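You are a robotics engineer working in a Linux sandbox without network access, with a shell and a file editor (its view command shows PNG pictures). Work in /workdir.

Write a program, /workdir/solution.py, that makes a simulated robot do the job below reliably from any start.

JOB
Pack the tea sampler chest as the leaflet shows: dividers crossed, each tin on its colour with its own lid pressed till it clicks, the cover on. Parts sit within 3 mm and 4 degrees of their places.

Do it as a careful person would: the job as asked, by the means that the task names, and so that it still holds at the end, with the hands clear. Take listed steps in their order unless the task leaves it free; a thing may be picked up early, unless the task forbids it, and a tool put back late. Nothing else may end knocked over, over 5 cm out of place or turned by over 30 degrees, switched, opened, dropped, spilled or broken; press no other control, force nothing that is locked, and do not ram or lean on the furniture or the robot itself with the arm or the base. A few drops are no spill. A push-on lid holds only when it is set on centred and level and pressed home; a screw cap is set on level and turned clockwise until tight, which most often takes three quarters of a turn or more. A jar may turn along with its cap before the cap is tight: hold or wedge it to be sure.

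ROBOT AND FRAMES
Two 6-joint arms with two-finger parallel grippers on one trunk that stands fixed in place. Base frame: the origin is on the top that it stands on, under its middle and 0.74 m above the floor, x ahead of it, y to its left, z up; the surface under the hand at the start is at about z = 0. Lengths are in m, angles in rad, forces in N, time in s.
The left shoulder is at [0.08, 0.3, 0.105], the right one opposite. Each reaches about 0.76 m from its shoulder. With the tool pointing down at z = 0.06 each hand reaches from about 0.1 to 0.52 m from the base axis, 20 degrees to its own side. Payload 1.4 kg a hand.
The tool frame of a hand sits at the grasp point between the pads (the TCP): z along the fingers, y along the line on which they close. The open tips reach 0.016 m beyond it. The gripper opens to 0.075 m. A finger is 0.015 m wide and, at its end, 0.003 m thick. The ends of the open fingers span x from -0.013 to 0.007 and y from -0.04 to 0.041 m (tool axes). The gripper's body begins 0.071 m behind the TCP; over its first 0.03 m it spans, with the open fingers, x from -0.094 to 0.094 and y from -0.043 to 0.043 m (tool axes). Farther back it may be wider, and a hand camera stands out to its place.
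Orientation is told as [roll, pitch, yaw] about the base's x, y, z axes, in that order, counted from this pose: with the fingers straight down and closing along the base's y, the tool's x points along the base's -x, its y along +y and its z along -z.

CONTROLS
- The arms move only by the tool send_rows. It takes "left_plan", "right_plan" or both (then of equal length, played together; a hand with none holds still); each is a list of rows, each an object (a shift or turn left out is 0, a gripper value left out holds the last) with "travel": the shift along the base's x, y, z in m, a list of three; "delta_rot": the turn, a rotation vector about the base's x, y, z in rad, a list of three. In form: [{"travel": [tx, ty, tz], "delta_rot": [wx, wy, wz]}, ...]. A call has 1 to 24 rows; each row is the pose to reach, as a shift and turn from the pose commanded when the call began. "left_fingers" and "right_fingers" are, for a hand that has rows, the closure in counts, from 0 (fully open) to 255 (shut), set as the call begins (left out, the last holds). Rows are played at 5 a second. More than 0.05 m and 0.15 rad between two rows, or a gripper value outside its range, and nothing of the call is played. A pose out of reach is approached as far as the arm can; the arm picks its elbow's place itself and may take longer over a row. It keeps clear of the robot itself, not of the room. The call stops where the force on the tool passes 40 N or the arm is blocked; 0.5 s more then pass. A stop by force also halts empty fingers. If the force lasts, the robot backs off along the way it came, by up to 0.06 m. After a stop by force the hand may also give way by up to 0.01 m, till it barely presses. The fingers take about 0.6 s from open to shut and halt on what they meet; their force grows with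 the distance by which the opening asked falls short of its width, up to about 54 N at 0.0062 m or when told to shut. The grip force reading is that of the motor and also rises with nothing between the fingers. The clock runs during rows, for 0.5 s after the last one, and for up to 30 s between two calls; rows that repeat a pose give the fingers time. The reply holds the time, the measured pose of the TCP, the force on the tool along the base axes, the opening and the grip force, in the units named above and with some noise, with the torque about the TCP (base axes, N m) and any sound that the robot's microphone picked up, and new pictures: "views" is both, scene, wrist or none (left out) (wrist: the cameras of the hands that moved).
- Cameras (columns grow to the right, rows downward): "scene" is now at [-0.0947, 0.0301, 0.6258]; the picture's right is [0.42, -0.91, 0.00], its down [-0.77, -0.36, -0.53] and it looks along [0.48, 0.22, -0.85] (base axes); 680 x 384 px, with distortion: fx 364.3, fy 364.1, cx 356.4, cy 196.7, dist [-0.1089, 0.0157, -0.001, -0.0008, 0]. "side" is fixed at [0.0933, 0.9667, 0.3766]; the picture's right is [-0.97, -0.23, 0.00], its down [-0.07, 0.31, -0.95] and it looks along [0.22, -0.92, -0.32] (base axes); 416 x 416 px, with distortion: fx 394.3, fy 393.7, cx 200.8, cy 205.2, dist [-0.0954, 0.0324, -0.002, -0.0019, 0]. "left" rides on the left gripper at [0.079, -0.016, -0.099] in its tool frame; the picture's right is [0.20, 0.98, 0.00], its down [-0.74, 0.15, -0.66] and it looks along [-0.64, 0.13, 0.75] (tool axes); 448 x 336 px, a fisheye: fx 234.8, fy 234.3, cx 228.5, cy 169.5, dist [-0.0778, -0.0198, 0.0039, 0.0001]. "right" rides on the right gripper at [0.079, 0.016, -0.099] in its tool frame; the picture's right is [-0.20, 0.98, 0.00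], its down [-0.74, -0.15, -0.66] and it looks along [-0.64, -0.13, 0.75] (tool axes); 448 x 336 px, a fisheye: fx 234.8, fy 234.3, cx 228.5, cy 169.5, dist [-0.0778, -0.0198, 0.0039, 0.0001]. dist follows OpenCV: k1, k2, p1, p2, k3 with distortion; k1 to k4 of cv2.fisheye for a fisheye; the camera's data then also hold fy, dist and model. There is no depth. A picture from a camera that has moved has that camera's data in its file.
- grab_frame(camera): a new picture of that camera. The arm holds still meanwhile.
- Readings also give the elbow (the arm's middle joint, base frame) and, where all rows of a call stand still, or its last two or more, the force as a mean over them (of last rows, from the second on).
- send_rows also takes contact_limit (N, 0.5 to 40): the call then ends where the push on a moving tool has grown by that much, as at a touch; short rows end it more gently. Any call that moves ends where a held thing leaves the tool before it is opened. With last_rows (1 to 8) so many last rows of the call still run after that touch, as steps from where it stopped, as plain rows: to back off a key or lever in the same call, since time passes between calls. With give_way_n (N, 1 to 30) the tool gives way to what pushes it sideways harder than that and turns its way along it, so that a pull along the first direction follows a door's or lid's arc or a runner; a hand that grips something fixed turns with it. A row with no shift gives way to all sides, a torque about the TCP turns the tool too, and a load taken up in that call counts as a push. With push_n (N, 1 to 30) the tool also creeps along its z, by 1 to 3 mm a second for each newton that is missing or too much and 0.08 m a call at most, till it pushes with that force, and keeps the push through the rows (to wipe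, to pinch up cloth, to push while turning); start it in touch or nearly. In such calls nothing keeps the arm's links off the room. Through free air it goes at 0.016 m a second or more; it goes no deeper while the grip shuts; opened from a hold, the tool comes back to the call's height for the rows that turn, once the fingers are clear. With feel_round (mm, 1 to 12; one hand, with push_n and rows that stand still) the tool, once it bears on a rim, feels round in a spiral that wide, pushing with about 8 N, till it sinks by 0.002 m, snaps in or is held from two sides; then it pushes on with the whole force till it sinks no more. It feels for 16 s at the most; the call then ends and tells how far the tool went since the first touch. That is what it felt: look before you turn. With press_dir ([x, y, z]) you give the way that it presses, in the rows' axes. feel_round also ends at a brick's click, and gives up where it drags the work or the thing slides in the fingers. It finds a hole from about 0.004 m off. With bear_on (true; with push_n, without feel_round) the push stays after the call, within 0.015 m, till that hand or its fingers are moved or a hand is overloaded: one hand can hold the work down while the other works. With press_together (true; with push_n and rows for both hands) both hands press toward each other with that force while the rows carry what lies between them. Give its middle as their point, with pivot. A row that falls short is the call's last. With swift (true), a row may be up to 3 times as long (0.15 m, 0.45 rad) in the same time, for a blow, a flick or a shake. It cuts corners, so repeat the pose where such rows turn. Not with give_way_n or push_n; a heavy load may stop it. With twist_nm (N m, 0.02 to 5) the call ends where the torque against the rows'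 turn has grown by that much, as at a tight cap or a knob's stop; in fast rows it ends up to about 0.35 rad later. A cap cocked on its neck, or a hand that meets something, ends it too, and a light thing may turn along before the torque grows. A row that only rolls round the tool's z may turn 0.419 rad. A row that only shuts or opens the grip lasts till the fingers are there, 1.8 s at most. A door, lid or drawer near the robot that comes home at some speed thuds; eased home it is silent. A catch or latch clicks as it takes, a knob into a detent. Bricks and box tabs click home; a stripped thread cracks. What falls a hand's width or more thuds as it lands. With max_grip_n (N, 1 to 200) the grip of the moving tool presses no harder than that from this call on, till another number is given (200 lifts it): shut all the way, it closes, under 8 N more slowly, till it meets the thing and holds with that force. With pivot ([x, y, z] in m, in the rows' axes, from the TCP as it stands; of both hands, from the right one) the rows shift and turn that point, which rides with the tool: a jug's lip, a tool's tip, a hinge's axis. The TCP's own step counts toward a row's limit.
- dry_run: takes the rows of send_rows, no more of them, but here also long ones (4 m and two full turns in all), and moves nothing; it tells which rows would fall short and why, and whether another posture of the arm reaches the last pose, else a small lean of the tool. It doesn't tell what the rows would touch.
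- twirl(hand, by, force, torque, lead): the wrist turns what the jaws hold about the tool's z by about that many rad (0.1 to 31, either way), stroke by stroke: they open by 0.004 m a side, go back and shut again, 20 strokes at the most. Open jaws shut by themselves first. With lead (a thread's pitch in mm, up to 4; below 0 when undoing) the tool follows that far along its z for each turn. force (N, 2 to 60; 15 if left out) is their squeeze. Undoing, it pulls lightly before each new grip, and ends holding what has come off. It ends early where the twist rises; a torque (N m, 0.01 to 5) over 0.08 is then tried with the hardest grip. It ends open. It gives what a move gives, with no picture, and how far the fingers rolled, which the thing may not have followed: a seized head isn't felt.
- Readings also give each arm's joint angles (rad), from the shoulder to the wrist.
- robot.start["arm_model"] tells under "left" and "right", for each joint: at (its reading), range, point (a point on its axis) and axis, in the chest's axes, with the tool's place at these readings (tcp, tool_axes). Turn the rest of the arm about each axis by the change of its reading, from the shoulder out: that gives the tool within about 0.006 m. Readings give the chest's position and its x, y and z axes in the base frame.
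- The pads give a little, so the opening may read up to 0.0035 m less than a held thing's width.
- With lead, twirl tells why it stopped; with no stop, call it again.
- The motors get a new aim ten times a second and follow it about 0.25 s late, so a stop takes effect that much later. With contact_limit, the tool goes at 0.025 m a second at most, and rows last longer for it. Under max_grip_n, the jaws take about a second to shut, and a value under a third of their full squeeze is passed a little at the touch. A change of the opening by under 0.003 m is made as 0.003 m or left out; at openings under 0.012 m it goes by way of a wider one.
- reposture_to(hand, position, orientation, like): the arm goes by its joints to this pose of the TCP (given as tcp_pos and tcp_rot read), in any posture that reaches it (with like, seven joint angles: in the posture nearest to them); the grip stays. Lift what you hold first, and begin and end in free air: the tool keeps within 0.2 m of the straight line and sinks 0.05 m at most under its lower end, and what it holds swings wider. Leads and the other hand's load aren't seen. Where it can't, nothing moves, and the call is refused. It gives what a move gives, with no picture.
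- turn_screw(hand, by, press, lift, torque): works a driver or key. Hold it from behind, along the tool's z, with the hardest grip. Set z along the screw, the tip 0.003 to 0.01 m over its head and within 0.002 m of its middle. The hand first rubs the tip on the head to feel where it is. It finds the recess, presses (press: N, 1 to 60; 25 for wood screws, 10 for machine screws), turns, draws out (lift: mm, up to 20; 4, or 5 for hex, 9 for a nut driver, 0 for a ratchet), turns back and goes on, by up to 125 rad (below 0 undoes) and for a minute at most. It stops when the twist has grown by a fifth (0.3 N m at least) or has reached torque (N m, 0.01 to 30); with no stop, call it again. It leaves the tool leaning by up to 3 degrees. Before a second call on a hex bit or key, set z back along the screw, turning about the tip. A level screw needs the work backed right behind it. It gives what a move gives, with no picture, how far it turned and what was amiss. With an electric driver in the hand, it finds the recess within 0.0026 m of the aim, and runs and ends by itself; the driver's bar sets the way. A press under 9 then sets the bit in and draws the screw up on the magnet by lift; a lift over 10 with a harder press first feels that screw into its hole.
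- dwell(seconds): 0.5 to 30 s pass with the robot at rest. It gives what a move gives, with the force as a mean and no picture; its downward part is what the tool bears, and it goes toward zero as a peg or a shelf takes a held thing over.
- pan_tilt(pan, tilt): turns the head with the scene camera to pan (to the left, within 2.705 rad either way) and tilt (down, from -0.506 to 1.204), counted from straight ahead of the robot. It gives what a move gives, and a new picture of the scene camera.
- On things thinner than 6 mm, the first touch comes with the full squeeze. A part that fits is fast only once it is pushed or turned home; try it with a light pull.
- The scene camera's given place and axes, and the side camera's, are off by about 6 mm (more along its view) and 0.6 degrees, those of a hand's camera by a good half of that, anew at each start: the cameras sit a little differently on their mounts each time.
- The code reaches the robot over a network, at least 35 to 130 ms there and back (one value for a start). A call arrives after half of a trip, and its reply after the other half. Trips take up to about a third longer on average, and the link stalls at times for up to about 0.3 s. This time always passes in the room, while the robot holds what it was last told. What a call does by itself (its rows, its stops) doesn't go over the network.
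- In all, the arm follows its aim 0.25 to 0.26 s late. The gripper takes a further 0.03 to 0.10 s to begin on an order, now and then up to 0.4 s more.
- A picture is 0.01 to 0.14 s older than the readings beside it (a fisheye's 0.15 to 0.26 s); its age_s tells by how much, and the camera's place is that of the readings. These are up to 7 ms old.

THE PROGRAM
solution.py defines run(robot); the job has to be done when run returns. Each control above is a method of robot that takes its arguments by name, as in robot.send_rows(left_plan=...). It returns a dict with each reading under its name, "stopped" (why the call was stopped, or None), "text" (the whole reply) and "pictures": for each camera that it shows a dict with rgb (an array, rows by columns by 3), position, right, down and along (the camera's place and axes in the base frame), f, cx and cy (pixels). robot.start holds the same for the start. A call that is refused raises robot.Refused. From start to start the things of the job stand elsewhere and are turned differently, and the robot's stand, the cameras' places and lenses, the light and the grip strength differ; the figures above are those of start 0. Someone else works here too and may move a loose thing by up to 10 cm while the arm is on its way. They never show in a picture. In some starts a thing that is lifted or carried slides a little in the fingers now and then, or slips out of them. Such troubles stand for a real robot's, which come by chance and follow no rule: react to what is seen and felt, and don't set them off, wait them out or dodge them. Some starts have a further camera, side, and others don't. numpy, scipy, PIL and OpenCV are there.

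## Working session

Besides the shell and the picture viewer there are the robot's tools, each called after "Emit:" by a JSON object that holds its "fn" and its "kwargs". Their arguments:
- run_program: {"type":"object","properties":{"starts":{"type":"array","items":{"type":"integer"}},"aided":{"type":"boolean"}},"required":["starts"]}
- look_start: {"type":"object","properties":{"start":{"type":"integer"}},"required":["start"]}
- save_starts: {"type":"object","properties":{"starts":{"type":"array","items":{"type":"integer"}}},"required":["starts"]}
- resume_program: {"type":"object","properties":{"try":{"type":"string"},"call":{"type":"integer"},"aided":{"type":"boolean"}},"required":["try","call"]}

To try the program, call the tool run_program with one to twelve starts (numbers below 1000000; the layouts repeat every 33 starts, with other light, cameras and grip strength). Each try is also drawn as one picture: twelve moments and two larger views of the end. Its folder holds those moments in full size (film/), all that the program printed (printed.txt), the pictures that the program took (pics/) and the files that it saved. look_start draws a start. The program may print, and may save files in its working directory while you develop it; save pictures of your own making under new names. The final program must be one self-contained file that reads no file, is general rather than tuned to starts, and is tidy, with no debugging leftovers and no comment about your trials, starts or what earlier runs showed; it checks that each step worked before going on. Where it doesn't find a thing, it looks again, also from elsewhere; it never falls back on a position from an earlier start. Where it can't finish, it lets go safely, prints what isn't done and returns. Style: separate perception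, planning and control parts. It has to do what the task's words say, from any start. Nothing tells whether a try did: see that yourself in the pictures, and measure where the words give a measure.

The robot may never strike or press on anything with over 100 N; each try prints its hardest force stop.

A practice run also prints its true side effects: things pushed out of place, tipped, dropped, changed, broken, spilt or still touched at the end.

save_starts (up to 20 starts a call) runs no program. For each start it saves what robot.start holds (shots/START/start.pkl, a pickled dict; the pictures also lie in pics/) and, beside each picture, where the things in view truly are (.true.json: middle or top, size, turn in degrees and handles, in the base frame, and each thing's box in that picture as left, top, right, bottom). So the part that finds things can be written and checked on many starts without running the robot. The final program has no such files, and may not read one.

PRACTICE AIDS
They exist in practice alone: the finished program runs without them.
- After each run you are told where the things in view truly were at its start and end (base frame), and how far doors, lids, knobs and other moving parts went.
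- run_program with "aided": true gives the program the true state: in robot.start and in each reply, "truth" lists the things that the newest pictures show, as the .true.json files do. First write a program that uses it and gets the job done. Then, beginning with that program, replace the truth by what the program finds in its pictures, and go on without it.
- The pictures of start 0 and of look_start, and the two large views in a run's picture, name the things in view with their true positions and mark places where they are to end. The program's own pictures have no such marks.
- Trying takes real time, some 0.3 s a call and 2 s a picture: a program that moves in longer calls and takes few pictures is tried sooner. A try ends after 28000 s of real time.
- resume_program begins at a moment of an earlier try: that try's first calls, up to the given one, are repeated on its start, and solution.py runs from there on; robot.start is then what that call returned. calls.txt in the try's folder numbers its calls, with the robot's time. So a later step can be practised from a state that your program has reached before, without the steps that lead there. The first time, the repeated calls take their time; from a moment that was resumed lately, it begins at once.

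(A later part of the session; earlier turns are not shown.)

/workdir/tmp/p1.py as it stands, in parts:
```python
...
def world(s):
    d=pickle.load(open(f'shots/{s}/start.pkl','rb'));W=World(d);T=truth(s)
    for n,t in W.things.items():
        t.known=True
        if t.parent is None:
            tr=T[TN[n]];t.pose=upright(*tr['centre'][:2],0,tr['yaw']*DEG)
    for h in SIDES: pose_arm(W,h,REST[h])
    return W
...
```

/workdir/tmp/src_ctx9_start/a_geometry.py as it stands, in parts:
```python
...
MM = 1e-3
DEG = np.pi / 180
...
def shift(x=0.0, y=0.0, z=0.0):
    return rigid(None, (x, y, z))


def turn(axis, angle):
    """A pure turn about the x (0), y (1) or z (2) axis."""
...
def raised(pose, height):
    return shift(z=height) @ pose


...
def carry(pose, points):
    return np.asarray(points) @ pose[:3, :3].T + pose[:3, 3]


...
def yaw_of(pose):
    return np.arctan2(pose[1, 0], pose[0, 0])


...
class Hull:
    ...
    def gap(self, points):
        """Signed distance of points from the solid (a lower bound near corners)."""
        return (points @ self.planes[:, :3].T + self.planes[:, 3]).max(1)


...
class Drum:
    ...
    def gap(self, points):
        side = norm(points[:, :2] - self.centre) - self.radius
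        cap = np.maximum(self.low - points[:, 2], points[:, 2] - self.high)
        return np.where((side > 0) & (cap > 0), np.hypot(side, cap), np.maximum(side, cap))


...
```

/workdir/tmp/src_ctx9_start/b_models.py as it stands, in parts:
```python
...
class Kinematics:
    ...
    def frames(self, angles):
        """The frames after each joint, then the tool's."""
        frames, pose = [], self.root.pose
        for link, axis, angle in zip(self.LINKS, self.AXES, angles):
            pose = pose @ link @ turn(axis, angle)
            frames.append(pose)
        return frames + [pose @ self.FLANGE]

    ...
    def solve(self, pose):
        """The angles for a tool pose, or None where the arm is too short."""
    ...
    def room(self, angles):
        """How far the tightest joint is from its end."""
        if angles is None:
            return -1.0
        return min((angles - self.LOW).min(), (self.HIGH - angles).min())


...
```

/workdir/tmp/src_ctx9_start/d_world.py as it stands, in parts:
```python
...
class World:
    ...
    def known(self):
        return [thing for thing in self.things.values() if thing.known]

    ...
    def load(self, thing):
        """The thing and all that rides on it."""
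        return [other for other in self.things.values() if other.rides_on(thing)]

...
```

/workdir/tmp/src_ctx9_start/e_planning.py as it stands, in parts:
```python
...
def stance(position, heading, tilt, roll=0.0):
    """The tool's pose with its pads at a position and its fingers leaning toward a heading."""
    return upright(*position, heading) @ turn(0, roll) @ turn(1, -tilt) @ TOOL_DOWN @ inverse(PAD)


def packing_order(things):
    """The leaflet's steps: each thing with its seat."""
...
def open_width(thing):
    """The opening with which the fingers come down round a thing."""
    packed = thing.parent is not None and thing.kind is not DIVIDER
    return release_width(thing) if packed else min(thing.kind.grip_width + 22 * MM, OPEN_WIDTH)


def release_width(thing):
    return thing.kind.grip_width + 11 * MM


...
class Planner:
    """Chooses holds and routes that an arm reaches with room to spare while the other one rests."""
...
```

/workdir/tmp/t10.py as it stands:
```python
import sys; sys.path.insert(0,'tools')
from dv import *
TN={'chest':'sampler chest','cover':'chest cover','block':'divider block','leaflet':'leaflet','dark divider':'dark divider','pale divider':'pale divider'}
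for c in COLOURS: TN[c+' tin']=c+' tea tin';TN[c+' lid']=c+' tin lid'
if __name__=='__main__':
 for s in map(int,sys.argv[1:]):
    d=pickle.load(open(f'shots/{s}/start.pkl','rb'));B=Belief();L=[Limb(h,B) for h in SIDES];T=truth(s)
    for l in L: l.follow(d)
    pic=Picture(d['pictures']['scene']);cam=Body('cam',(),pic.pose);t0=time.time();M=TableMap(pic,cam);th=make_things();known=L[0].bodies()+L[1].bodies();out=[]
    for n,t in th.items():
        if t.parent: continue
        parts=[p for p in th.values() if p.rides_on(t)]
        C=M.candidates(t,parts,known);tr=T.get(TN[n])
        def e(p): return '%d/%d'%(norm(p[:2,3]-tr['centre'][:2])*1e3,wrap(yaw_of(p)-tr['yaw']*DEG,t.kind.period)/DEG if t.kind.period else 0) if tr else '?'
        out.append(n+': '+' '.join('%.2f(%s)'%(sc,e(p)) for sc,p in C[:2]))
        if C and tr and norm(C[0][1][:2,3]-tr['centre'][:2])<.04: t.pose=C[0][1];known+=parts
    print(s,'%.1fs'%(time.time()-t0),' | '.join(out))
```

Emit:
{"fn": "run_program", "kwargs": {"starts": [49,66,67,68,69,70,71,72,73,75,76,78], "aided": true}}

```text
start 49: the program ran to its end; ended at 569 s after 394 calls; force stops 0; side effects: none; picture: runs/035_start49/film.png
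truly, at the start (base frame, m): sampler chest middle [0.293, -0.011, 0.021], turned -173.0 degrees; dark divider middle [0.147, 0.216, 0.025], turned -94.0 degrees; pale divider middle [0.198, 0.213, 0.025], turned -94.0 degrees; red tea tin middle [0.344, -0.394, 0.029], turned 76.0 degrees; yellow tea tin middle [0.119, -0.064, 0.029], turned -118.0 degrees; green tea tin middle [0.105, 0.03, 0.029], turned 114.0 degrees; blue tea tin middle [0.549, -0.284, 0.029], turned -130.0 degrees; chest cover middle [0.355, 0.203, 0.035], turned 98.0 degrees; red tin lid middle [0.24, -0.47, 0.008], turned -55.0 degrees; yellow tin lid middle [0.345, -0.261, 0.008], turned -156.0 degrees; green tin lid middle [0.218, -0.238, 0.008], turned -42.0 degrees; blue tin lid middle [0.319, -0.151, 0.008], turned 126.0 degrees; divider block middle [0.172, 0.214, 0.01], turned -94.0 degrees; leaflet middle [0.579, -0.008, 0.133], turned -96.0 degrees
truly, at the end (base frame, m): sampler chest middle [0.293, -0.011, 0.021], turned -173.0 degrees; dark divider middle [0.293, -0.011, 0.025], turned -173.0 degrees; pale divider middle [0.292, -0.012, 0.025], turned -83.0 degrees; red tea tin middle [0.329, -0.038, 0.037], turned 113.0 degrees; yellow tea tin middle [0.264, -0.045, 0.037], turned -171.0 degrees; green tea tin middle [0.322, 0.023, 0.037], turned 76.0 degrees; blue tea tin middle [0.256, 0.015, 0.037], turned -108.0 degrees; chest cover middle [0.292, -0.01, 0.065], turned 6.0 degrees; red tin lid middle [0.329, -0.038, 0.063], turned 41.0 degrees; yellow tin lid middle [0.264, -0.045, 0.063], turned -119.0 degrees; green tin lid middle [0.322, 0.023, 0.063], turned 9.0 degrees; blue tin lid middle [0.256, 0.015, 0.063], turned 148.0 degrees; divider block middle [0.174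, 0.215, 0.01], turned -95.0 degrees
tins off r 0.5 y 0.6 g 0.6 b 0.9
calls 393 looks 136 cpu 51 t 569.1

start 66: the program ran to its end; ended at 587 s after 416 calls; force stops 0; side effects: none; picture: runs/035_start66/film.png
truly, at the start (base frame, m): sampler chest middle [0.388, 0.226, 0.021], turned -175.0 degrees; dark divider middle [0.194, 0.392, 0.025], turned -77.0 degrees; pale divider middle [0.245, 0.403, 0.025], turned -77.0 degrees; red tea tin middle [0.313, 0.021, 0.029], turned -108.0 degrees; yellow tea tin middle [0.114, 0.123, 0.029], turned -78.0 degrees; green tea tin middle [0.506, -0.082, 0.029], turned -102.0 degrees; blue tea tin middle [0.213, 0.045, 0.029], turned -101.0 degrees; chest cover middle [0.426, 0.446, 0.035], turned 93.0 degrees; red tin lid middle [0.41, 0.062, 0.008], turned 56.0 degrees; yellow tin lid middle [0.401, -0.082, 0.008], turned 84.0 degrees; green tin lid middle [0.217, -0.045, 0.008], turned 137.0 degrees; blue tin lid middle [0.208, -0.152, 0.008], turned -8.0 degrees; divider block middle [0.22, 0.398, 0.01], turned -77.0 degrees; leaflet middle [0.631, 0.185, 0.133], turned -92.0 degrees
truly, at the end (base frame, m): sampler chest middle [0.388, 0.226, 0.021], turned -175.0 degrees; dark divider middle [0.387, 0.226, 0.025], turned -174.0 degrees; pale divider middle [0.387, 0.227, 0.025], turned 95.0 degrees; red tea tin middle [0.422, 0.199, 0.037], turned -73.0 degrees; yellow tea tin middle [0.358, 0.193, 0.037], turned -44.0 degrees; green tea tin middle [0.417, 0.261, 0.037], turned -127.0 degrees; blue tea tin middle [0.353, 0.254, 0.037], turned -81.0 degrees; chest cover middle [0.387, 0.227, 0.065], turned 5.0 degrees; red tin lid middle [0.422, 0.199, 0.063], turned 44.0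 degrees; yellow tin lid middle [0.358, 0.193, 0.063], turned 89.0 degrees; green tin lid middle [0.417, 0.261, 0.063], turned -113.0 degrees; blue tin lid middle [0.353, 0.254, 0.063], turned 28.0 degrees; divider block middle [0.217, 0.397, 0.01], turned -77.0 degrees
tins off r 1.5 y 0.5 g 1.8 b 0.4
calls 415 looks 143 cpu 49 t 586.4

start 67: the program ran to its end; ended at 611 s after 422 calls; force stops 0; side effects: none; picture: runs/035_start67/film.png
truly, at the start (base frame, m): sampler chest middle [0.398, 0.083, 0.021], turned -92.0 degrees; dark divider middle [0.198, 0.288, 0.025], turned -70.0 degrees; pale divider middle [0.247, 0.306, 0.025], turned -70.0 degrees; red tea tin middle [0.222, 0.169, 0.029], turned -162.0 degrees; yellow tea tin middle [0.267, -0.217, 0.029], turned 11.0 degrees; green tea tin middle [0.172, -0.029, 0.029], turned -14.0 degrees; blue tea tin middle [0.098, -0.171, 0.029], turned 172.0 degrees; chest cover middle [0.383, 0.311, 0.035], turned -101.0 degrees; red tin lid middle [0.37, -0.112, 0.008], turned -28.0 degrees; yellow tin lid middle [0.357, -0.346, 0.008], turned -55.0 degrees; green tin lid middle [0.402, -0.252, 0.008], turned -137.0 degrees; blue tin lid middle [0.523, -0.133, 0.008], turned -132.0 degrees; divider block middle [0.223, 0.297, 0.01], turned -70.0 degrees; leaflet middle [0.63, 0.161, 0.133], turned -85.0 degrees
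truly, at the end (base frame, m): sampler chest middle [0.398, 0.083, 0.021], turned -92.0 degrees; dark divider middle [0.397, 0.083, 0.025], turned -92.0 degrees; pale divider middle [0.397, 0.083, 0.025], turned -2.0 degrees; red tea tin middle [0.43, 0.114, 0.037], turned -135.0 degrees; yellow tea tin middle [0.426, 0.048, 0.037], turned 69.0 degrees; green tea tin middle [0.367, 0.118, 0.037], turned 44.0 degrees; blue tea tin middle [0.365, 0.051, 0.037], turned -175.0 degrees; chest cover middle [0.398, 0.083, 0.065], turned -92.0 degrees; red tin lid middle [0.43, 0.114, 0.063], turned -14.0 degrees; yellow tin lid middle [0.426, 0.048, 0.063], turned 2.0 degrees; green tin lid middle [0.367, 0.118, 0.063], turned -94.0 degrees; blue tin lid middle [0.365, 0.051, 0.063], turned -104.0 degrees; divider block middle [0.22, 0.296, 0.01], turned -69.0 degrees
The blue tin: the left arm cannot get down to it.
The blue tin: the left arm cannot get down to it.
tins off r 0.7 y 2.0 g 1.9 b 1.2
calls 421 looks 133 cpu 54 t 611.2

start 68: the program ran to its end; ended at 592 s after 427 calls; force stops 0; side effects: none; picture: runs/035_start68/film.png
truly, at the start (base frame, m): sampler chest middle [0.317, 0.031, 0.021], turned -89.0 degrees; dark divider middle [0.196, 0.234, 0.025], turned -113.0 degrees; pale divider middle [0.244, 0.214, 0.025], turned -113.0 degrees; red tea tin middle [0.428, -0.176, 0.029], turned -4.0 degrees; yellow tea tin middle [0.25, -0.129, 0.029], turned 175.0 degrees; green tea tin middle [0.151, 0.034, 0.029], turned 106.0 degrees; blue tea tin middle [0.44, 0.009, 0.029], turned -172.0 degrees; chest cover middle [0.388, 0.257, 0.035], turned -81.0 degrees; red tin lid middle [0.451, 0.114, 0.008], turned 31.0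 degrees; yellow tin lid middle [0.352, -0.101, 0.008], turned -94.0 degrees; green tin lid middle [0.107, -0.162, 0.008], turned -44.0 degrees; blue tin lid middle [0.45, -0.075, 0.008], turned -107.0 degrees; divider block middle [0.22, 0.224, 0.01], turned -113.0 degrees; leaflet middle [0.622, 0.097, 0.133], turned -96.0 degrees
truly, at the end (base frame, m): sampler chest middle [0.317, 0.031, 0.021], turned -89.0 degrees; dark divider middle [0.317, 0.031, 0.025], turned -89.0 degrees; pale divider middle [0.316, 0.031, 0.025], turned -179.0 degrees; red tea tin middle [0.347, 0.064, 0.037], turned 27.0 degrees; yellow tea tin middle [0.348, -0.001, 0.037], turned 13.0 degrees; green tea tin middle [0.286, 0.065, 0.037], turned 167.0 degrees; blue tea tin middle [0.286, -0.001, 0.037], turned -172.0 degrees; chest cover middle [0.317, 0.031, 0.065], turned -90.0 degrees; red tin lid middle [0.347, 0.064, 0.063], turned 15.0 degrees; yellow tin lid middle [0.348, -0.001, 0.063], turned -108.0 degrees; green tin lid middle [0.286, 0.065, 0.063], turned -31.0 degrees; blue tin lid middle [0.286, -0.001, 0.063], turned -92.0 degrees; divider block middle [0.22, 0.224, 0.01], turned -113.0 degrees
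The yellow tin: stopped in row 6 (right hand): the held thing left the tool; the commanded pose is now the measured one.
tins off r 0.3 y 0.4 g 1.8 b 1.5
calls 426 looks 147 cpu 59 t 591.7

start 69: the program ran to its end; ended at 493 s after 365 calls; force stops 0; side effects: none; picture: runs/035_start69/film.png
truly, at the start (base frame, m): sampler chest middle [0.333, -0.156, 0.021], turned -110.0 degrees; dark divider middle [0.138, 0.009, 0.025], turned -100.0 degrees; pale divider middle [0.189, -0.001, 0.025], turned -100.0 degrees; red tea tin middle [0.154, -0.15, 0.029], turned -18.0 degrees; yellow tea tin middle [0.166, -0.239, 0.029], turned 105.0 degrees; green tea tin middle [0.261, -0.351, 0.029], turned 143.0 degrees; blue tea tin middle [0.386, -0.438, 0.029], turned -3.0 degrees; chest cover middle [0.399, 0.091, 0.035], turned -89.0 degrees; red tin lid middle [0.454, -0.308, 0.008], turned 166.0 degrees; yellow tin lid middle [0.371, -0.532, 0.008], turned 92.0 degrees; green tin lid middle [0.066, -0.51, 0.008], turned 155.0 degrees; blue tin lid middle [0.28, -0.446, 0.008], turned 75.0 degrees; leaflet middle [0.62, -0.15, 0.133], turned -91.0 degrees; divider block middle [0.163, 0.004, 0.01], turned -100.0 degrees
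truly, at the end (base frame, m): sampler chest middle [0.333, -0.156, 0.021], turned -110.0 degrees; dark divider middle [0.333, -0.156, 0.025], turned -110.0 degrees; pale divider middle [0.333, -0.156, 0.025], turned 160.0 degrees; red tea tin middle [0.372, -0.135, 0.037], turned -7.0 degrees; yellow tea tin middle [0.351, -0.196, 0.037], turned 176.0 degrees; green tea tin middle [0.314, -0.115, 0.037], turned 154.0 degrees; blue tea tin middle [0.292, -0.176, 0.037], turned 38.0 degrees; chest cover middle [0.332, -0.156, 0.065], turned -110.0 degrees; red tin lid middle [0.372, -0.135, 0.063], turned -167.0 degrees; yellow tin lid middle [0.351, -0.196, 0.063], turned 148.0 degrees; green tin lid middle [0.314, -0.115, 0.063], turned -105.0 degrees; blue tin lid middle [0.292, -0.176, 0.063], turned 130.0 degrees; divider block middle [0.164, 0.004, 0.01], turned -100.0 degrees; leaflet middle [0.62, -0.15, 0.133], turned -91.0 degrees
tins off r 1.3 y 1.3 g 1.3 b 0.9
calls 364 looks 131 cpu 44 t 492.6

start 70: the program ran to its end; ended at 643 s after 432 calls; force stops 0; side effects: none; picture: runs/035_start70/film.png
truly, at the start (base frame, m): sampler chest middle [0.285, 0.113, 0.021], turned -86.0 degrees; dark divider middle [0.171, 0.279, 0.025], turned -88.0 degrees; pale divider middle [0.223, 0.281, 0.025], turned -88.0 degrees; red tea tin middle [0.352, -0.053, 0.029], turned -29.0 degrees; yellow tea tin middle [0.402, -0.141, 0.029], turned -156.0 degrees; green tea tin middle [0.151, -0.042, 0.029], turned -91.0 degrees; blue tea tin middle [0.011, -0.131, 0.029], turned 159.0 degrees; chest cover middle [0.335, 0.344, 0.035], turned -90.0 degrees; red tin lid middle [0.078, 0.118, 0.008], turned 124.0 degrees; yellow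 tin lid middle [0.213, -0.119, 0.008], turned 83.0 degrees; green tin lid middle [0.428, -0.24, 0.008], turned 109.0 degrees; blue tin lid middle [0.333, -0.31, 0.008], turned 176.0 degrees; divider block middle [0.197, 0.28, 0.01], turned -88.0 degrees; leaflet middle [0.572, 0.061, 0.133], turned -93.0 degrees
truly, at the end (base frame, m): sampler chest middle [0.285, 0.114, 0.021], turned -86.0 degrees; dark divider middle [0.285, 0.114, 0.025], turned -86.0 degrees; pale divider middle [0.285, 0.114, 0.025], turned 5.0 degrees; red tea tin middle [0.312, 0.149, 0.037], turned 5.0 degrees; yellow tea tin middle [0.317, 0.082, 0.037], turned -106.0 degrees; green tea tin middle [0.252, 0.143, 0.037], turned -26.0 degrees; blue tea tin middle [0.257, 0.078, 0.037], turned 133.0 degrees; chest cover middle [0.285, 0.113, 0.065], turned -85.0 degrees; red tin lid middle [0.312, 0.149, 0.063], turned 144.0 degrees; yellow tin lid middle [0.317, 0.082, 0.063], turned 118.0 degrees; green tin lid middle [0.252, 0.143, 0.063], turned 144.0 degrees; blue tin lid middle [0.257, 0.078, 0.063], turned -133.0 degrees; divider block middle [0.195, 0.28, 0.01], turned -88.0 degrees
tins off r 1.4 y 1.8 g 1.5 b 1.2
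calls 431 looks 141 cpu 54 t 642.9

start 71: the program ran to its end; ended at 528 s after 375 calls; force stops 0; side effects: none; picture: runs/035_start71/film.png
truly, at the start (base frame, m): sampler chest middle [0.308, 0.068, 0.021], turned -78.0 degrees; dark divider middle [0.21, 0.237, 0.025], turned -60.0 degrees; pale divider middle [0.255, 0.263, 0.025], turned -60.0 degrees; red tea tin middle [0.301, -0.081, 0.029], turned 43.0 degrees; yellow tea tin middle [0.472, 0.085, 0.029], turned 47.0 degrees; green tea tin middle [0.324, -0.199, 0.029], turned 112.0 degrees; blue tea tin middle [0.095, -0.125, 0.029], turned 88.0 degrees; chest cover middle [0.405, 0.308, 0.035], turned 102.0 degrees; red tin lid middle [0.406, -0.156, 0.008], turned -82.0 degrees; yellow tin lid middle [0.168, 0.073, 0.008], turned 157.0 degrees; green tin lid middle [0.234, -0.178, 0.008], turned 99.0 degrees; blue tin lid middle [0.191, -0.349, 0.008], turned 164.0 degrees; divider block middle [0.232, 0.25, 0.01], turned -60.0 degrees; leaflet middle [0.629, 0.044, 0.133], turned -88.0 degrees
truly, at the end (base frame, m): sampler chest middle [0.308, 0.068, 0.021], turned -78.0 degrees; dark divider middle [0.308, 0.068, 0.025], turned -78.0 degrees; pale divider middle [0.308, 0.068, 0.025], turned 12.0 degrees; red tea tin middle [0.333, 0.107, 0.037], turned 56.0 degrees; yellow tea tin middle [0.345, 0.043, 0.037], turned 14.0 degrees; green tea tin middle [0.271, 0.094, 0.037], turned 138.0 degrees; blue tea tin middle [0.284, 0.029, 0.037], turned 85.0 degrees; chest cover middle [0.308, 0.069, 0.065], turned 101.0 degrees; red tin lid middle [0.333, 0.107, 0.063], turned -55.0 degrees; yellow tin lid middle [0.345, 0.043, 0.063], turned 138.0 degrees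; green tin lid middle [0.271, 0.094, 0.063], turned 96.0 degrees; blue tin lid middle [0.284, 0.029, 0.063], turned -78.0 degrees; divider block middle [0.23, 0.249, 0.01], turned -61.0 degrees
tins off r 1.8 y 0.7 g 0.4 b 0.9
calls 374 looks 131 cpu 49 t 527.5

start 72: the program ran to its end; ended at 517 s after 381 calls; force stops 0; side effects: none; picture: runs/035_start72/film.png
truly, at the start (base frame, m): sampler chest middle [0.208, 0.174, 0.021], turned -92.0 degrees; dark divider middle [0.199, 0.363, 0.025], turned -115.0 degrees; pale divider middle [0.246, 0.341, 0.025], turned -115.0 degrees; red tea tin middle [0.276, -0.008, 0.029], turned -101.0 degrees; yellow tea tin middle [0.29, -0.19, 0.029], turned 180.0 degrees; green tea tin middle [0.372, -0.034, 0.029], turned 86.0 degrees; blue tea tin middle [0.176, -0.16, 0.029], turned 107.0 degrees; chest cover middle [0.387, 0.386, 0.035], turned -86.0 degrees; red tin lid middle [0.386, 0.156, 0.008], turned 73.0 degrees; yellow tin lid middle [0.136, 0.024, 0.008], turned -4.0 degrees; green tin lid middle [0.412, -0.166, 0.008], turned -30.0 degrees; blue tin lid middle [0.384, 0.048, 0.008], turned 115.0 degrees; divider block middle [0.222, 0.352, 0.01], turned -115.0 degrees; leaflet middle [0.587, 0.18, 0.133], turned -91.0 degrees
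truly, at the end (base frame, m): sampler chest middle [0.208, 0.174, 0.021], turned -92.0 degrees; dark divider middle [0.208, 0.174, 0.025], turned 88.0 degrees; pale divider middle [0.207, 0.174, 0.025], turned 178.0 degrees; red tea tin middle [0.24, 0.205, 0.037], turned -58.0 degrees; yellow tea tin middle [0.237, 0.139, 0.037], turned -138.0 degrees; green tea tin middle [0.179, 0.208, 0.037], turned 129.0 degrees; blue tea tin middle [0.175, 0.142, 0.037], turned 120.0 degrees; chest cover middle [0.208, 0.174, 0.065], turned -92.0 degrees; red tin lid middle [0.24, 0.205, 0.063], turned 54.0 degrees; yellow tin lid middle [0.237, 0.139, 0.063], turned 23.0 degrees; green tin lid middle [0.179, 0.208, 0.063], turned -2.0 degrees; blue tin lid middle [0.175, 0.142, 0.063], turned 112.0 degrees; divider block middle [0.22, 0.353, 0.01], turned -115.0 degrees
tins off r 0.7 y 1.3 g 0.6 b 1.2
calls 380 looks 131 cpu 49 t 517.2

start 73: the program ran to its end; ended at 583 s after 414 calls; force stops 0; side effects: none; picture: runs/035_start73/film.png
truly, at the start (base frame, m): sampler chest middle [0.328, 0.217, 0.021], turned -6.0 degrees; dark divider middle [0.159, 0.408, 0.025], turned -104.0 degrees; pale divider middle [0.209, 0.395, 0.025], turned -104.0 degrees; red tea tin middle [0.538, -0.073, 0.029], turned -53.0 degrees; yellow tea tin middle [0.136, 0.217, 0.029], turned 36.0 degrees; green tea tin middle [0.384, -0.165, 0.029], turned 143.0 degrees; blue tea tin middle [0.273, -0.235, 0.029], turned 41.0 degrees; chest cover middle [0.339, 0.422, 0.035], turned -79.0 degrees; red tin lid middle [0.123, 0.084, 0.008], turned -123.0 degrees; yellow tin lid middle [0.126, -0.038, 0.008], turned 150.0 degrees; green tin lid middle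 [0.254, -0.091, 0.008], turned -89.0 degrees; blue tin lid middle [0.41, 0.006, 0.008], turned 63.0 degrees; leaflet middle [0.562, 0.283, 0.133], turned -87.0 degrees; divider block middle [0.184, 0.401, 0.01], turned -104.0 degrees
truly, at the end (base frame, m): sampler chest middle [0.328, 0.217, 0.021], turned -6.0 degrees; dark divider middle [0.328, 0.217, 0.025], turned 174.0 degrees; pale divider middle [0.328, 0.217, 0.025], turned 84.0 degrees; red tea tin middle [0.298, 0.251, 0.037], turned -31.0 degrees; yellow tea tin middle [0.364, 0.244, 0.037], turned 29.0 degrees; green tea tin middle [0.292, 0.189, 0.037], turned -165.0 degrees; blue tea tin middle [0.357, 0.182, 0.037], turned 141.0 degrees; chest cover middle [0.327, 0.216, 0.065], turned 174.0 degrees; red tin lid middle [0.298, 0.251, 0.063], turned -10.0 degrees; yellow tin lid middle [0.364, 0.244, 0.063], turned -97.0 degrees; green tin lid middle [0.292, 0.189, 0.063], turned -81.0 degrees; blue tin lid middle [0.357, 0.182, 0.063], turned 57.0 degrees; divider block middle [0.182, 0.401, 0.01], turned -103.0 degrees
The blue tin: stopped in row 11 (right hand): the held thing left the tool; the commanded pose is now the measured one.
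tins off r 0.6 y 0.3 g 0.9 b 1.1
calls 413 looks 144 cpu 49 t 583.4

start 75: the program ran to its end; ended at 553 s after 392 calls; force stops 0; side effects: none; picture: runs/035_start75/film.png
truly, at the start (base frame, m): sampler chest middle [0.221, 0.033, 0.021], turned 164.0 degrees; dark divider middle [0.214, 0.253, 0.025], turned -114.0 degrees; pale divider middle [0.262, 0.231, 0.025], turned -114.0 degrees; red tea tin middle [0.197, -0.136, 0.029], turned 55.0 degrees; yellow tea tin middle [0.439, -0.109, 0.029], turned -59.0 degrees; green tea tin middle [0.231, -0.371, 0.029], turned -25.0 degrees; blue tea tin middle [0.399, 0.084, 0.029], turned 133.0 degrees; chest cover middle [0.388, 0.242, 0.035], turned 88.0 degrees; red tin lid middle [0.304, -0.175, 0.008], turned 56.0 degrees; yellow tin lid middle [0.569, -0.169, 0.008], turned -131.0 degrees; green tin lid middle [0.173, -0.274, 0.008], turned -86.0 degrees; blue tin lid middle [0.474, -0.22, 0.008], turned -24.0 degrees; divider block middle [0.238, 0.242, 0.01], turned -114.0 degrees; leaflet middle [0.627, 0.145, 0.133], turned -87.0 degrees
truly, at the end (base frame, m): sampler chest middle [0.221, 0.033, 0.021], turned 164.0 degrees; dark divider middle [0.221, 0.032, 0.025], turned 164.0 degrees; pale divider middle [0.222, 0.033, 0.025], turned -106.0 degrees; red tea tin middle [0.244, -0.006, 0.037], turned 68.0 degrees; yellow tea tin middle [0.182, 0.012, 0.037], turned 30.0 degrees; green tea tin middle [0.261, 0.052, 0.037], turned 79.0 degrees; blue tea tin middle [0.199, 0.072, 0.037], turned 103.0 degrees; chest cover middle [0.221, 0.034, 0.065], turned -16.0 degrees; red tin lid middle [0.244, -0.006, 0.063], turned 55.0 degrees; yellow tin lid middle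 [0.182, 0.012, 0.063], turned -26.0 degrees; green tin lid middle [0.261, 0.052, 0.063], turned -27.0 degrees; blue tin lid middle [0.199, 0.072, 0.063], turned -9.0 degrees; divider block middle [0.237, 0.242, 0.01], turned -114.0 degrees
tins off r 0.4 y 1.1 g 1.5 b 1.1
calls 391 looks 131 cpu 47 t 552.8

start 76: the program ran to its end; ended at 561 s after 408 calls; force stops 0; side effects: none; picture: runs/035_start76/film.png
truly, at the start (base frame, m): sampler chest middle [0.292, 0.25, 0.021], turned 130.0 degrees; dark divider middle [0.17, 0.466, 0.025], turned -92.0 degrees; pale divider middle [0.222, 0.464, 0.025], turned -92.0 degrees; red tea tin middle [0.322, 0.009, 0.029], turned -96.0 degrees; yellow tea tin middle [0.274, 0.094, 0.029], turned 64.0 degrees; green tea tin middle [0.361, -0.119, 0.029], turned -64.0 degrees; blue tea tin middle [0.205, -0.09, 0.029], turned 1.0 degrees; chest cover middle [0.386, 0.471, 0.035], turned -95.0 degrees; red tin lid middle [0.452, 0.106, 0.008], turned 5.0 degrees; yellow tin lid middle [0.245, -0.218, 0.008], turned -47.0 degrees; green tin lid middle [0.137, 0.141, 0.008], turned -99.0 degrees; blue tin lid middle [0.437, 0.023, 0.008], turned -100.0 degrees; leaflet middle [0.595, 0.367, 0.133], turned -92.0 degrees; divider block middle [0.196, 0.465, 0.01], turned -92.0 degrees
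truly, at the end (base frame, m): sampler chest middle [0.292, 0.25, 0.021], turned 130.0 degrees; dark divider middle [0.292, 0.25, 0.025], turned 129.0 degrees; pale divider middle [0.292, 0.25, 0.025], turned -140.0 degrees; red tea tin middle [0.29, 0.205, 0.037], turned -86.0 degrees; yellow tea tin middle [0.248, 0.257, 0.037], turned 73.0 degrees; green tea tin middle [0.336, 0.243, 0.037], turned 21.0 degrees; blue tea tin middle [0.294, 0.295, 0.037], turned 70.0 degrees; chest cover middle [0.291, 0.25, 0.065], turned -50.0 degrees; red tin lid middle [0.29, 0.205, 0.063], turned 29.0 degrees; yellow tin lid middle [0.248, 0.257, 0.063], turned 52.0 degrees; green tin lid middle [0.336, 0.243, 0.063], turned -74.0 degrees; blue tin lid middle [0.294, 0.295, 0.063], turned -75.0 degrees; divider block middle [0.192, 0.464, 0.01], turned -92.0 degrees
tins off r 0.5 y 1.8 g 1.8 b 0.5
calls 407 looks 136 cpu 49 t 561.3

start 78: the program ran to its end; ended at 581 s after 416 calls; force stops 0; side effects: none; picture: runs/035_start78/film.png
truly, at the start (base frame, m): sampler chest middle [0.198, 0.055, 0.021], turned 120.0 degrees; dark divider middle [0.218, 0.256, 0.025], turned -107.0 degrees; pale divider middle [0.268, 0.241, 0.025], turned -107.0 degrees; red tea tin middle [0.459, -0.036, 0.029], turned 70.0 degrees; yellow tea tin middle [0.386, 0.137, 0.029], turned -90.0 degrees; green tea tin middle [0.462, -0.158, 0.029], turned -21.0 degrees; blue tea tin middle [0.358, -0.049, 0.029], turned 34.0 degrees; chest cover middle [0.417, 0.279, 0.035], turned -85.0 degrees; red tin lid middle [0.249, -0.339, 0.008], turned 175.0 degrees; yellow tin lid middle [0.442, -0.334, 0.008], turned -68.0 degrees; green tin lid middle [0.238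, -0.219, 0.008], turned 39.0 degrees; blue tin lid middle [0.226, -0.106, 0.008], turned 52.0 degrees; divider block middle [0.243, 0.249, 0.01], turned -107.0 degrees; leaflet middle [0.628, 0.154, 0.133], turned -93.0 degrees
truly, at the end (base frame, m): sampler chest middle [0.198, 0.055, 0.021], turned 120.0 degrees; dark divider middle [0.198, 0.055, 0.025], turned 120.0 degrees; pale divider middle [0.198, 0.055, 0.025], turned 30.0 degrees; red tea tin middle [0.186, 0.011, 0.037], turned 85.0 degrees; yellow tea tin middle [0.155, 0.068, 0.037], turned -121.0 degrees; green tea tin middle [0.24, 0.042, 0.037], turned 8.0 degrees; blue tea tin middle [0.208, 0.098, 0.037], turned -44.0 degrees; chest cover middle [0.198, 0.055, 0.065], turned -60.0 degrees; red tin lid middle [0.186, 0.011, 0.063], turned -68.0 degrees; yellow tin lid middle [0.155, 0.068, 0.063], turned 6.0 degrees; green tin lid middle [0.24, 0.042, 0.063], turned 114.0 degrees; blue tin lid middle [0.208, 0.098, 0.063], turned 82.0 degrees; divider block middle [0.238, 0.25, 0.01], turned -107.0 degrees
The blue tin: stopped in row 8 (right hand): the held thing left the tool; the commanded pose is now the measured one.
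tins off r 1.8 y 0.0 g 1.0 b 0.8
calls 415 looks 145 cpu 55 t 580.7
```

```bash
cd /workdir; ls shots/20 shots/20/pics runs/027_start53; cat shots/20/pics/*scene.true.json | python3 -c "
import json,sys
d=json.load(sys.stdin)
for t in (d if isinstance(d,list) else d['things']): print({k:v for k,v in t.items() if k!='box'})"; grep -v ' home \| look \|truth\|lower' runs/027_start53/notes.txt | head -60
```

```text
runs/027_start53:
calls.txt
film
film.png
log.pkl
notes.txt
pics
printed.txt
solution.py

shots/20:
pics
start.pkl

shots/20/pics:
000_left.json
000_left.png
000_left.true.json
000_right.json
000_right.png
000_right.true.json
000_scene.json
000_scene.png
000_scene.true.json
000_side.json
000_side.png
000_side.true.json
{'name': 'sampler chest', 'centre': [0.517, -0.004, 0.021], 'size': [0.156, 0.148, 0.042], 'yaw': -156.0, 'tilt': 0, 'foot_top_z': [0.0, 0.042]}
{'name': 'dark divider', 'centre': [0.722, 0.171, 0.025], 'size': [0.134, 0.003, 0.033], 'yaw': -175.0, 'tilt': 0, 'foot_top_z': [0.008, 0.041]}
{'name': 'pale divider', 'centre': [0.726, 0.119, 0.025], 'size': [0.126, 0.003, 0.033], 'yaw': -175.0, 'tilt': 0, 'foot_top_z': [0.008, 0.041]}
{'name': 'red tea tin', 'centre': [0.116, -0.032, 0.029], 'size': [0.054, 0.054, 0.058], 'yaw': 168.0, 'tilt': 0, 'foot_top_z': [0.0, 0.058]}
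{'name': 'yellow tea tin', 'centre': [0.273, -0.276, 0.029], 'size': [0.054, 0.054, 0.058], 'yaw': -27.0, 'tilt': 0, 'foot_top_z': [0.0, 0.058]}
{'name': 'green tea tin', 'centre': [0.317, 0.031, 0.029], 'size': [0.054, 0.054, 0.058], 'yaw': 164.0, 'tilt': 0, 'foot_top_z': [0.0, 0.058]}
{'name': 'blue tea tin', 'centre': [0.354, 0.281, 0.029], 'size': [0.054, 0.054, 0.058], 'yaw': -76.0, 'tilt': 0, 'foot_top_z': [0.0, 0.058]}
{'name': 'chest cover', 'centre': [0.768, -0.101, 0.035], 'size': [0.155, 0.147, 0.069], 'yaw': -158.0, 'tilt': 0, 'foot_top_z': [0.0, 0.069]}
{'name': 'red tin lid', 'centre': [0.345, -0.058, 0.008], 'size': [0.055, 0.055, 0.015], 'yaw': 16.0, 'tilt': 0, 'foot_top_z': [0.0, 0.015]}
{'name': 'yellow tin lid', 'centre': [0.216, -0.035, 0.008], 'size': [0.055, 0.055, 0.015], 'yaw': -33.0, 'tilt': 0, 'foot_top_z': [0.0, 0.015]}
{'name': 'green tin lid', 'centre': [0.289, -0.171, 0.008], 'size': [0.055, 0.055, 0.015], 'yaw': -51.0, 'tilt': 0, 'foot_top_z': [0.0, 0.015]}
{'name': 'blue tin lid', 'centre': [0.224, 0.086, 0.008], 'size': [0.055, 0.055, 0.015], 'yaw': -2.0, 'tilt': 0, 'foot_top_z': [0.0, 0.015]}
{'name': 'leaflet', 'centre': [0.588, -0.346, 0.133], 'size': [0.42, 0.193, 0.265], 'yaw': 179.0, 'tilt': 0, 'foot_top_z': [0.0, 0.265]}
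{'name': 'divider block', 'centre': [0.724, 0.145, 0.01], 'size': [0.11, 0.072, 0.02], 'yaw': -175.0, 'tilt': 0, 'foot_top_z': [0.0, 0.02]}
[6/3]   survey ['leaflet', 'red tin']
[10/5]   survey ['leaflet']
[17/7]   survey ['leaflet']
[23/8]   survey []
[24/9] dark divider left 50 11.5 seat [28.  -0.  24.6] 1 0
[39/13]   grip miss [-0.8  0.2  1.6 -0.   0.  -0.1]
[57/18]   aim [-0.6 -0.1 35.2] [-0.2  0.7 35.4 -0.2  0.2 -0. ]
[64/19]   aim [ 0.4  0.2 36.9] [ 0.1  0.  36.4 -0.4  0.2 -0. ]
[66/19]   down [ 1.  -0.1  0.3 -0.5 -0.2 -0. ]
[70/20]   left [0. 0. 0. 0. 0. 0.] False
[70/20] SETBACK The pale divider no arm can move it
[71/20] SETBACK The pale divider no arm can move it
[71/20] SETBACK The pale divider no arm can move it
[71/20] SETBACK The pale divider no arm can move it
[71/20] SETBACK The pale divider no arm can move it
[71/20] SETBACK The pale divider no arm can move it
[71/20] SETBACK The pale divider no arm can move it
[71/20] SETBACK The pale divider no arm can move it
[71/20] SETBACK The pale divider no arm can move it
[71/20] SETBACK The pale divider no arm can move it
```

View /workdir/runs/027_start53/film.png

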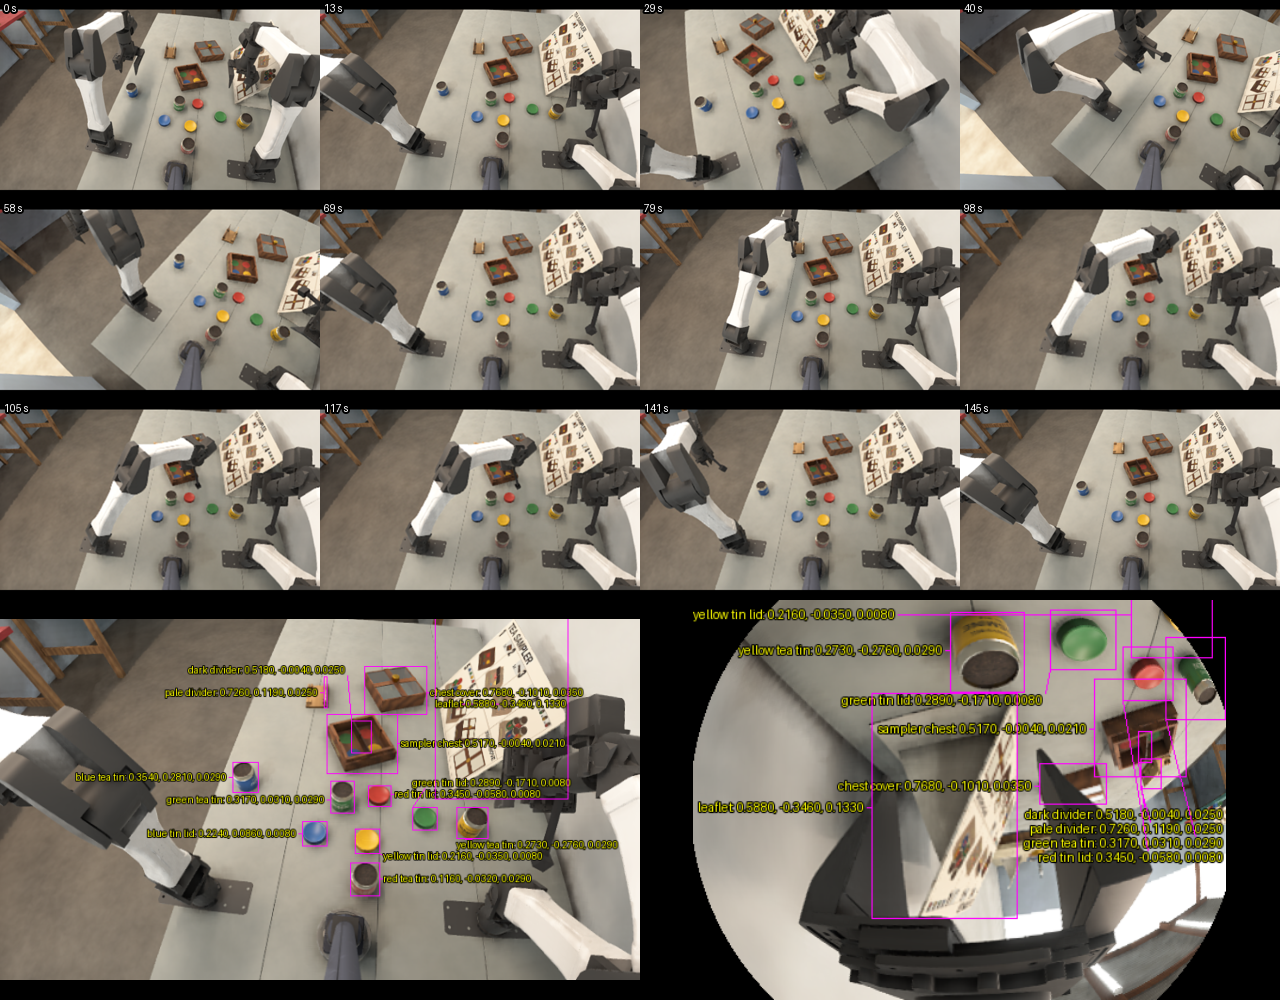

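```bash
cd /workdir; cat > tmp/p9.py <<'E'
from p1 import *
W=world(20);P=Planner(W);steps=packing_order(W.things)
o,seat=steps[0];o.parent,o.pose=seat.parent,seat.pose
t,seat=steps[1];side='left';l=W.limbs[side];K=l.kinematics
for tilt in (45,50,55,60):
  for slide in (-.028,-.037,-.045,-.056):
    hold=stance((slide,0,.02+.006*np.sin(tilt*DEG)),0,tilt*DEG);out=[]
    for pose,w in ((t.world(),open_width(t)),(seat.world(),release_width(t))):
      for a in (0,np.pi):
        low=pose@turn(2,a)@hold
        rs=[P.room(side,raised(low,h)) for h in (0,.02,.047)]
        if rs[0]>0:
            fr=K.frames(K.solve(low))
            G={'fing':np.vstack([carry(low@shift(0,s*w/2),f.points) for f,s in zip(l.fingers,(1,-1))]),'palm':carry(low,l.tool.points),'l2':carry(fr[2],l.links[2].points),'l3':carry(fr[3],l.links[3].points)}
            res=sorted([(th.gap(p).min()/MM,g,th.name) for g,p in G.items() for th in W.known() if th is not t]+[(p[:,2].min()/MM,g,'table') for g,p in G.items()])[:3]
            out.append('room %s %s'%(np.round(rs,2),['%.0f %s %s'%r for r in res]))
      out.append('|')
    print(tilt,slide,*out)
E
python3 tmp/p9.py
```

```text
45 -0.028 | room [1.06 1.02 0.94] ['8 fing chest', '21 fing dark divider', '27 fing table'] |
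45 -0.037 | room [1.05 1.05 0.98] ['4 fing chest', '27 fing table', '30 fing dark divider'] |
45 -0.045 room [ 0.04 -1.   -1.  ] ['1 palm chest', '7 fing block', '27 fing table'] | room [1.04 1.04 1.  ] ['0 fing chest', '27 fing table', '38 fing dark divider'] |
45 -0.056 room [ 0.24  0.12 -1.  ] ['3 palm chest', '8 fing block', '27 fing table'] | room [1.03 1.03 1.01] ['-2 fing chest', '27 fing table', '40 fing dark divider'] |
50 -0.028 room [ 0.15  0.02 -1.  ] ['-4 palm chest', '7 fing block', '27 fing table'] | room [1. 1. 1.] ['7 fing chest', '21 fing dark divider', '27 fing table'] |
50 -0.037 room [ 0.29  0.2  -0.01] ['-4 palm chest', '7 fing block', '27 fing table'] | room [0.99 0.99 0.99] ['3 fing chest', '27 fing table', '29 palm table'] |
50 -0.045 room [0.38 0.31 0.16] ['-4 palm chest', '7 fing block', '27 fing table'] | room [0.98 0.98 0.98] ['-1 fing chest', '27 fing table', '29 palm table'] |
50 -0.056 room [0.49 0.43 0.31] ['-4 palm chest', '8 fing block', '27 fing table'] | room [0.97 0.97 0.97] ['-2 fing chest', '27 fing table', '29 palm table'] |
55 -0.028 room [0.43 0.37 0.26] ['-4 palm chest', '7 fing block', '16 palm table'] | room [0.94 0.94 0.94] ['6 fing chest', '16 palm table', '21 fing dark divider'] |
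55 -0.037 room [0.52 0.46 0.37] ['-4 palm chest', '7 fing block', '16 palm table'] | room [0.93 0.93 0.93] ['2 fing chest', '16 palm table', '27 fing table'] |
55 -0.045 room [0.59 0.54 0.45] ['-4 palm chest', '7 fing block', '16 palm table'] | room [0.92 0.92 0.92] ['-1 fing chest', '16 palm table', '27 fing table'] |
55 -0.056 room [0.68 0.63 0.55] ['-4 palm chest', '7 fing block', '16 palm table'] | room [0.91 0.91 0.91] ['-2 fing chest', '16 palm table', '27 fing table'] |
60 -0.028 room [0.62 0.57 0.5 ] ['-3 palm chest', '2 palm table', '7 fing block'] | room [0.89 0.89 0.89] ['2 palm table', '4 fing chest', '22 fing dark divider'] |
60 -0.037 room [0.69 0.65 0.58] ['-4 palm chest', '2 palm table', '7 fing block'] | room [0.88 0.88 0.88] ['0 fing chest', '2 palm table', '27 fing table'] |
60 -0.045 room [0.75 0.71 0.64] ['-4 palm chest', '2 palm table', '7 fing block'] | room [0.87 0.87 0.87] ['-2 fing chest', '2 palm table', '27 fing table'] |
60 -0.056 room [0.82 0.79 0.72] ['-3 palm chest', '2 palm table', '7 fing block'] | room [0.85 0.85 0.85] ['-2 fing chest', '2 palm table', '27 fing table'] |
```

```bash
cd /workdir; cat > tmp/p10.py <<'E'
from p1 import *
W=world(20);P=Planner(W);steps=packing_order(W.things)
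for o,seat in steps[:-1]: o.parent,o.pose=seat.parent,seat.pose
t,seat=steps[-1];side='right';l=W.limbs[side];K=l.kinematics
x,y,_=t.world()[:3,3]-K.base;head=np.arctan2(y,x)-yaw_of(t.world())
for tilt in (55,60,65,68,70,72,75):
  for dx,z in ((0,.060),(0,.063),(-.004,.063)):
    hold=turn(2,head)@stance((dx,0,z),0,tilt*DEG);out=[]
    for pose,w,angs in ((t.world(),open_width(t),(0,)),(seat.world(),release_width(t),(0,np.pi))):
      for a in angs:
        low=pose@turn(2,a)@hold
        rs=[P.room(side,raised(low,h)) for h in (0,.02,.047)]
        if rs[0]>0:
            fr=K.frames(K.solve(low))
            G={'fing':np.vstack([carry(low@shift(0,s*w/2),f.points) for f,s in zip(l.fingers,(1,-1))]),'palm':carry(low,l.tool.points),'l2':carry(fr[2],l.links[2].points),'l3':carry(fr[3],l.links[3].points)}
            res=sorted([(th.gap(p,pose@turn(2,a) if th is t else None).min()/MM,g,th.name) for g,p in G.items() for th in W.known()]+[(p[:,2].min()/MM,g,'table') for g,p in G.items()])[:3]
            out.append('room %s %s'%(np.round(rs,2),['%.0f %s %s'%r for r in res]))
      out.append('|')
    print(tilt,dx,z,*out)
E
python3 tmp/p10.py
```

```text
55 0 0.06 | room [1.21 1.15 1.07] ['5 fing cover', '14 fing yellow lid', '15 fing green lid'] |
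55 0 0.063 | room [1.2  1.15 1.06] ['6 fing cover', '17 fing yellow lid', '18 fing green lid'] |
55 -0.004 0.063 | room [1.22 1.17 1.08] ['6 fing cover', '16 fing yellow lid', '17 fing blue lid'] |
60 0 0.06 | room [1.24 1.24 1.2 ] ['5 fing cover', '14 fing yellow lid', '15 fing green lid'] |
60 0 0.063 | room [1.24 1.24 1.19] ['6 fing cover', '17 fing yellow lid', '18 fing green lid'] |
60 -0.004 0.063 | room [1.23 1.23 1.21] ['6 fing cover', '16 fing yellow lid', '17 fing blue lid'] |
65 0 0.06 | room [1.15 1.2  1.21] ['5 fing cover', '14 fing yellow lid', '15 fing green lid'] |
65 0 0.063 | room [1.16 1.21 1.21] ['6 fing cover', '17 fing yellow lid', '17 fing green lid'] |
65 -0.004 0.063 room [ 0.02 -1.   -1.  ] ['8 fing cover', '17 palm table', '38 palm cover'] | room [1.14 1.19 1.21] ['6 fing cover', '16 fing yellow lid', '17 fing blue lid'] |
68 0 0.06 room [ 0.17  0.08 -1.  ] ['5 fing cover', '6 palm table', '31 palm cover'] | room [1.1  1.14 1.2 ] ['5 fing cover', '14 fing yellow lid', '15 fing green lid'] |
68 0 0.063 room [ 0.16  0.06 -1.  ] ['8 fing cover', '9 palm table', '34 palm cover'] | room [1.1  1.14 1.2 ] ['6 fing cover', '17 fing yellow lid', '17 fing green lid'] |
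68 -0.004 0.063 room [ 0.23  0.15 -0.03] ['8 fing cover', '9 palm table', '34 palm cover'] | room [1.09 1.13 1.19] ['6 fing cover', '16 fing yellow lid', '17 fing blue lid'] |
70 0 0.06 room [0.27 0.21 0.08] ['1 palm table', '5 fing cover', '28 palm cover'] | room [1.06 1.1  1.16] ['5 fing cover', '14 fing yellow lid', '15 fing green lid'] |
70 0 0.063 room [0.26 0.2  0.06] ['4 palm table', '8 fing cover', '31 palm cover'] | room [1.07 1.11 1.17] ['6 fing cover', '17 fing green lid', '17 fing yellow lid'] |
70 -0.004 0.063 room [0.32 0.26 0.15] ['4 palm table', '8 fing cover', '31 palm cover'] | room [1.05 1.09 1.15] ['6 fing cover', '16 fing yellow lid', '17 fing blue lid'] |
72 0 0.06 room [0.35 0.3  0.21] ['-5 palm table', '5 fing cover', '26 palm cover'] | room [1.03 1.07 1.12] ['5 fing cover', '14 fing green lid', '14 fing yellow lid'] |
72 0 0.063 room [0.34 0.29 0.19] ['-2 palm table', '8 fing cover', '29 palm cover'] | room [1.03 1.07 1.13] ['6 fing cover', '17 fing green lid', '17 fing yellow lid'] |
72 -0.004 0.063 room [0.4  0.35 0.26] ['-2 palm table', '8 fing cover', '29 palm cover'] | room [1.02 1.05 1.11] ['6 fing cover', '16 fing yellow lid', '17 fing blue lid'] |
75 0 0.06 room [0.45 0.41 0.34] ['-13 palm table', '5 fing cover', '22 palm cover'] | room [0.94 1.02 1.07] ['5 fing cover', '14 fing green lid', '15 fing yellow lid'] |
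75 0 0.063 room [0.44 0.4  0.33] ['-10 palm table', '8 fing cover', '25 palm cover'] | room [0.95 1.02 1.08] ['6 fing cover', '17 fing green lid', '17 fing yellow lid'] |
75 -0.004 0.063 room [0.49 0.45 0.38] ['-10 palm table', '8 fing cover', '25 palm cover'] | room [0.95 1.   1.06] ['6 fing cover', '17 fing yellow lid', '18 fing blue lid'] |
```

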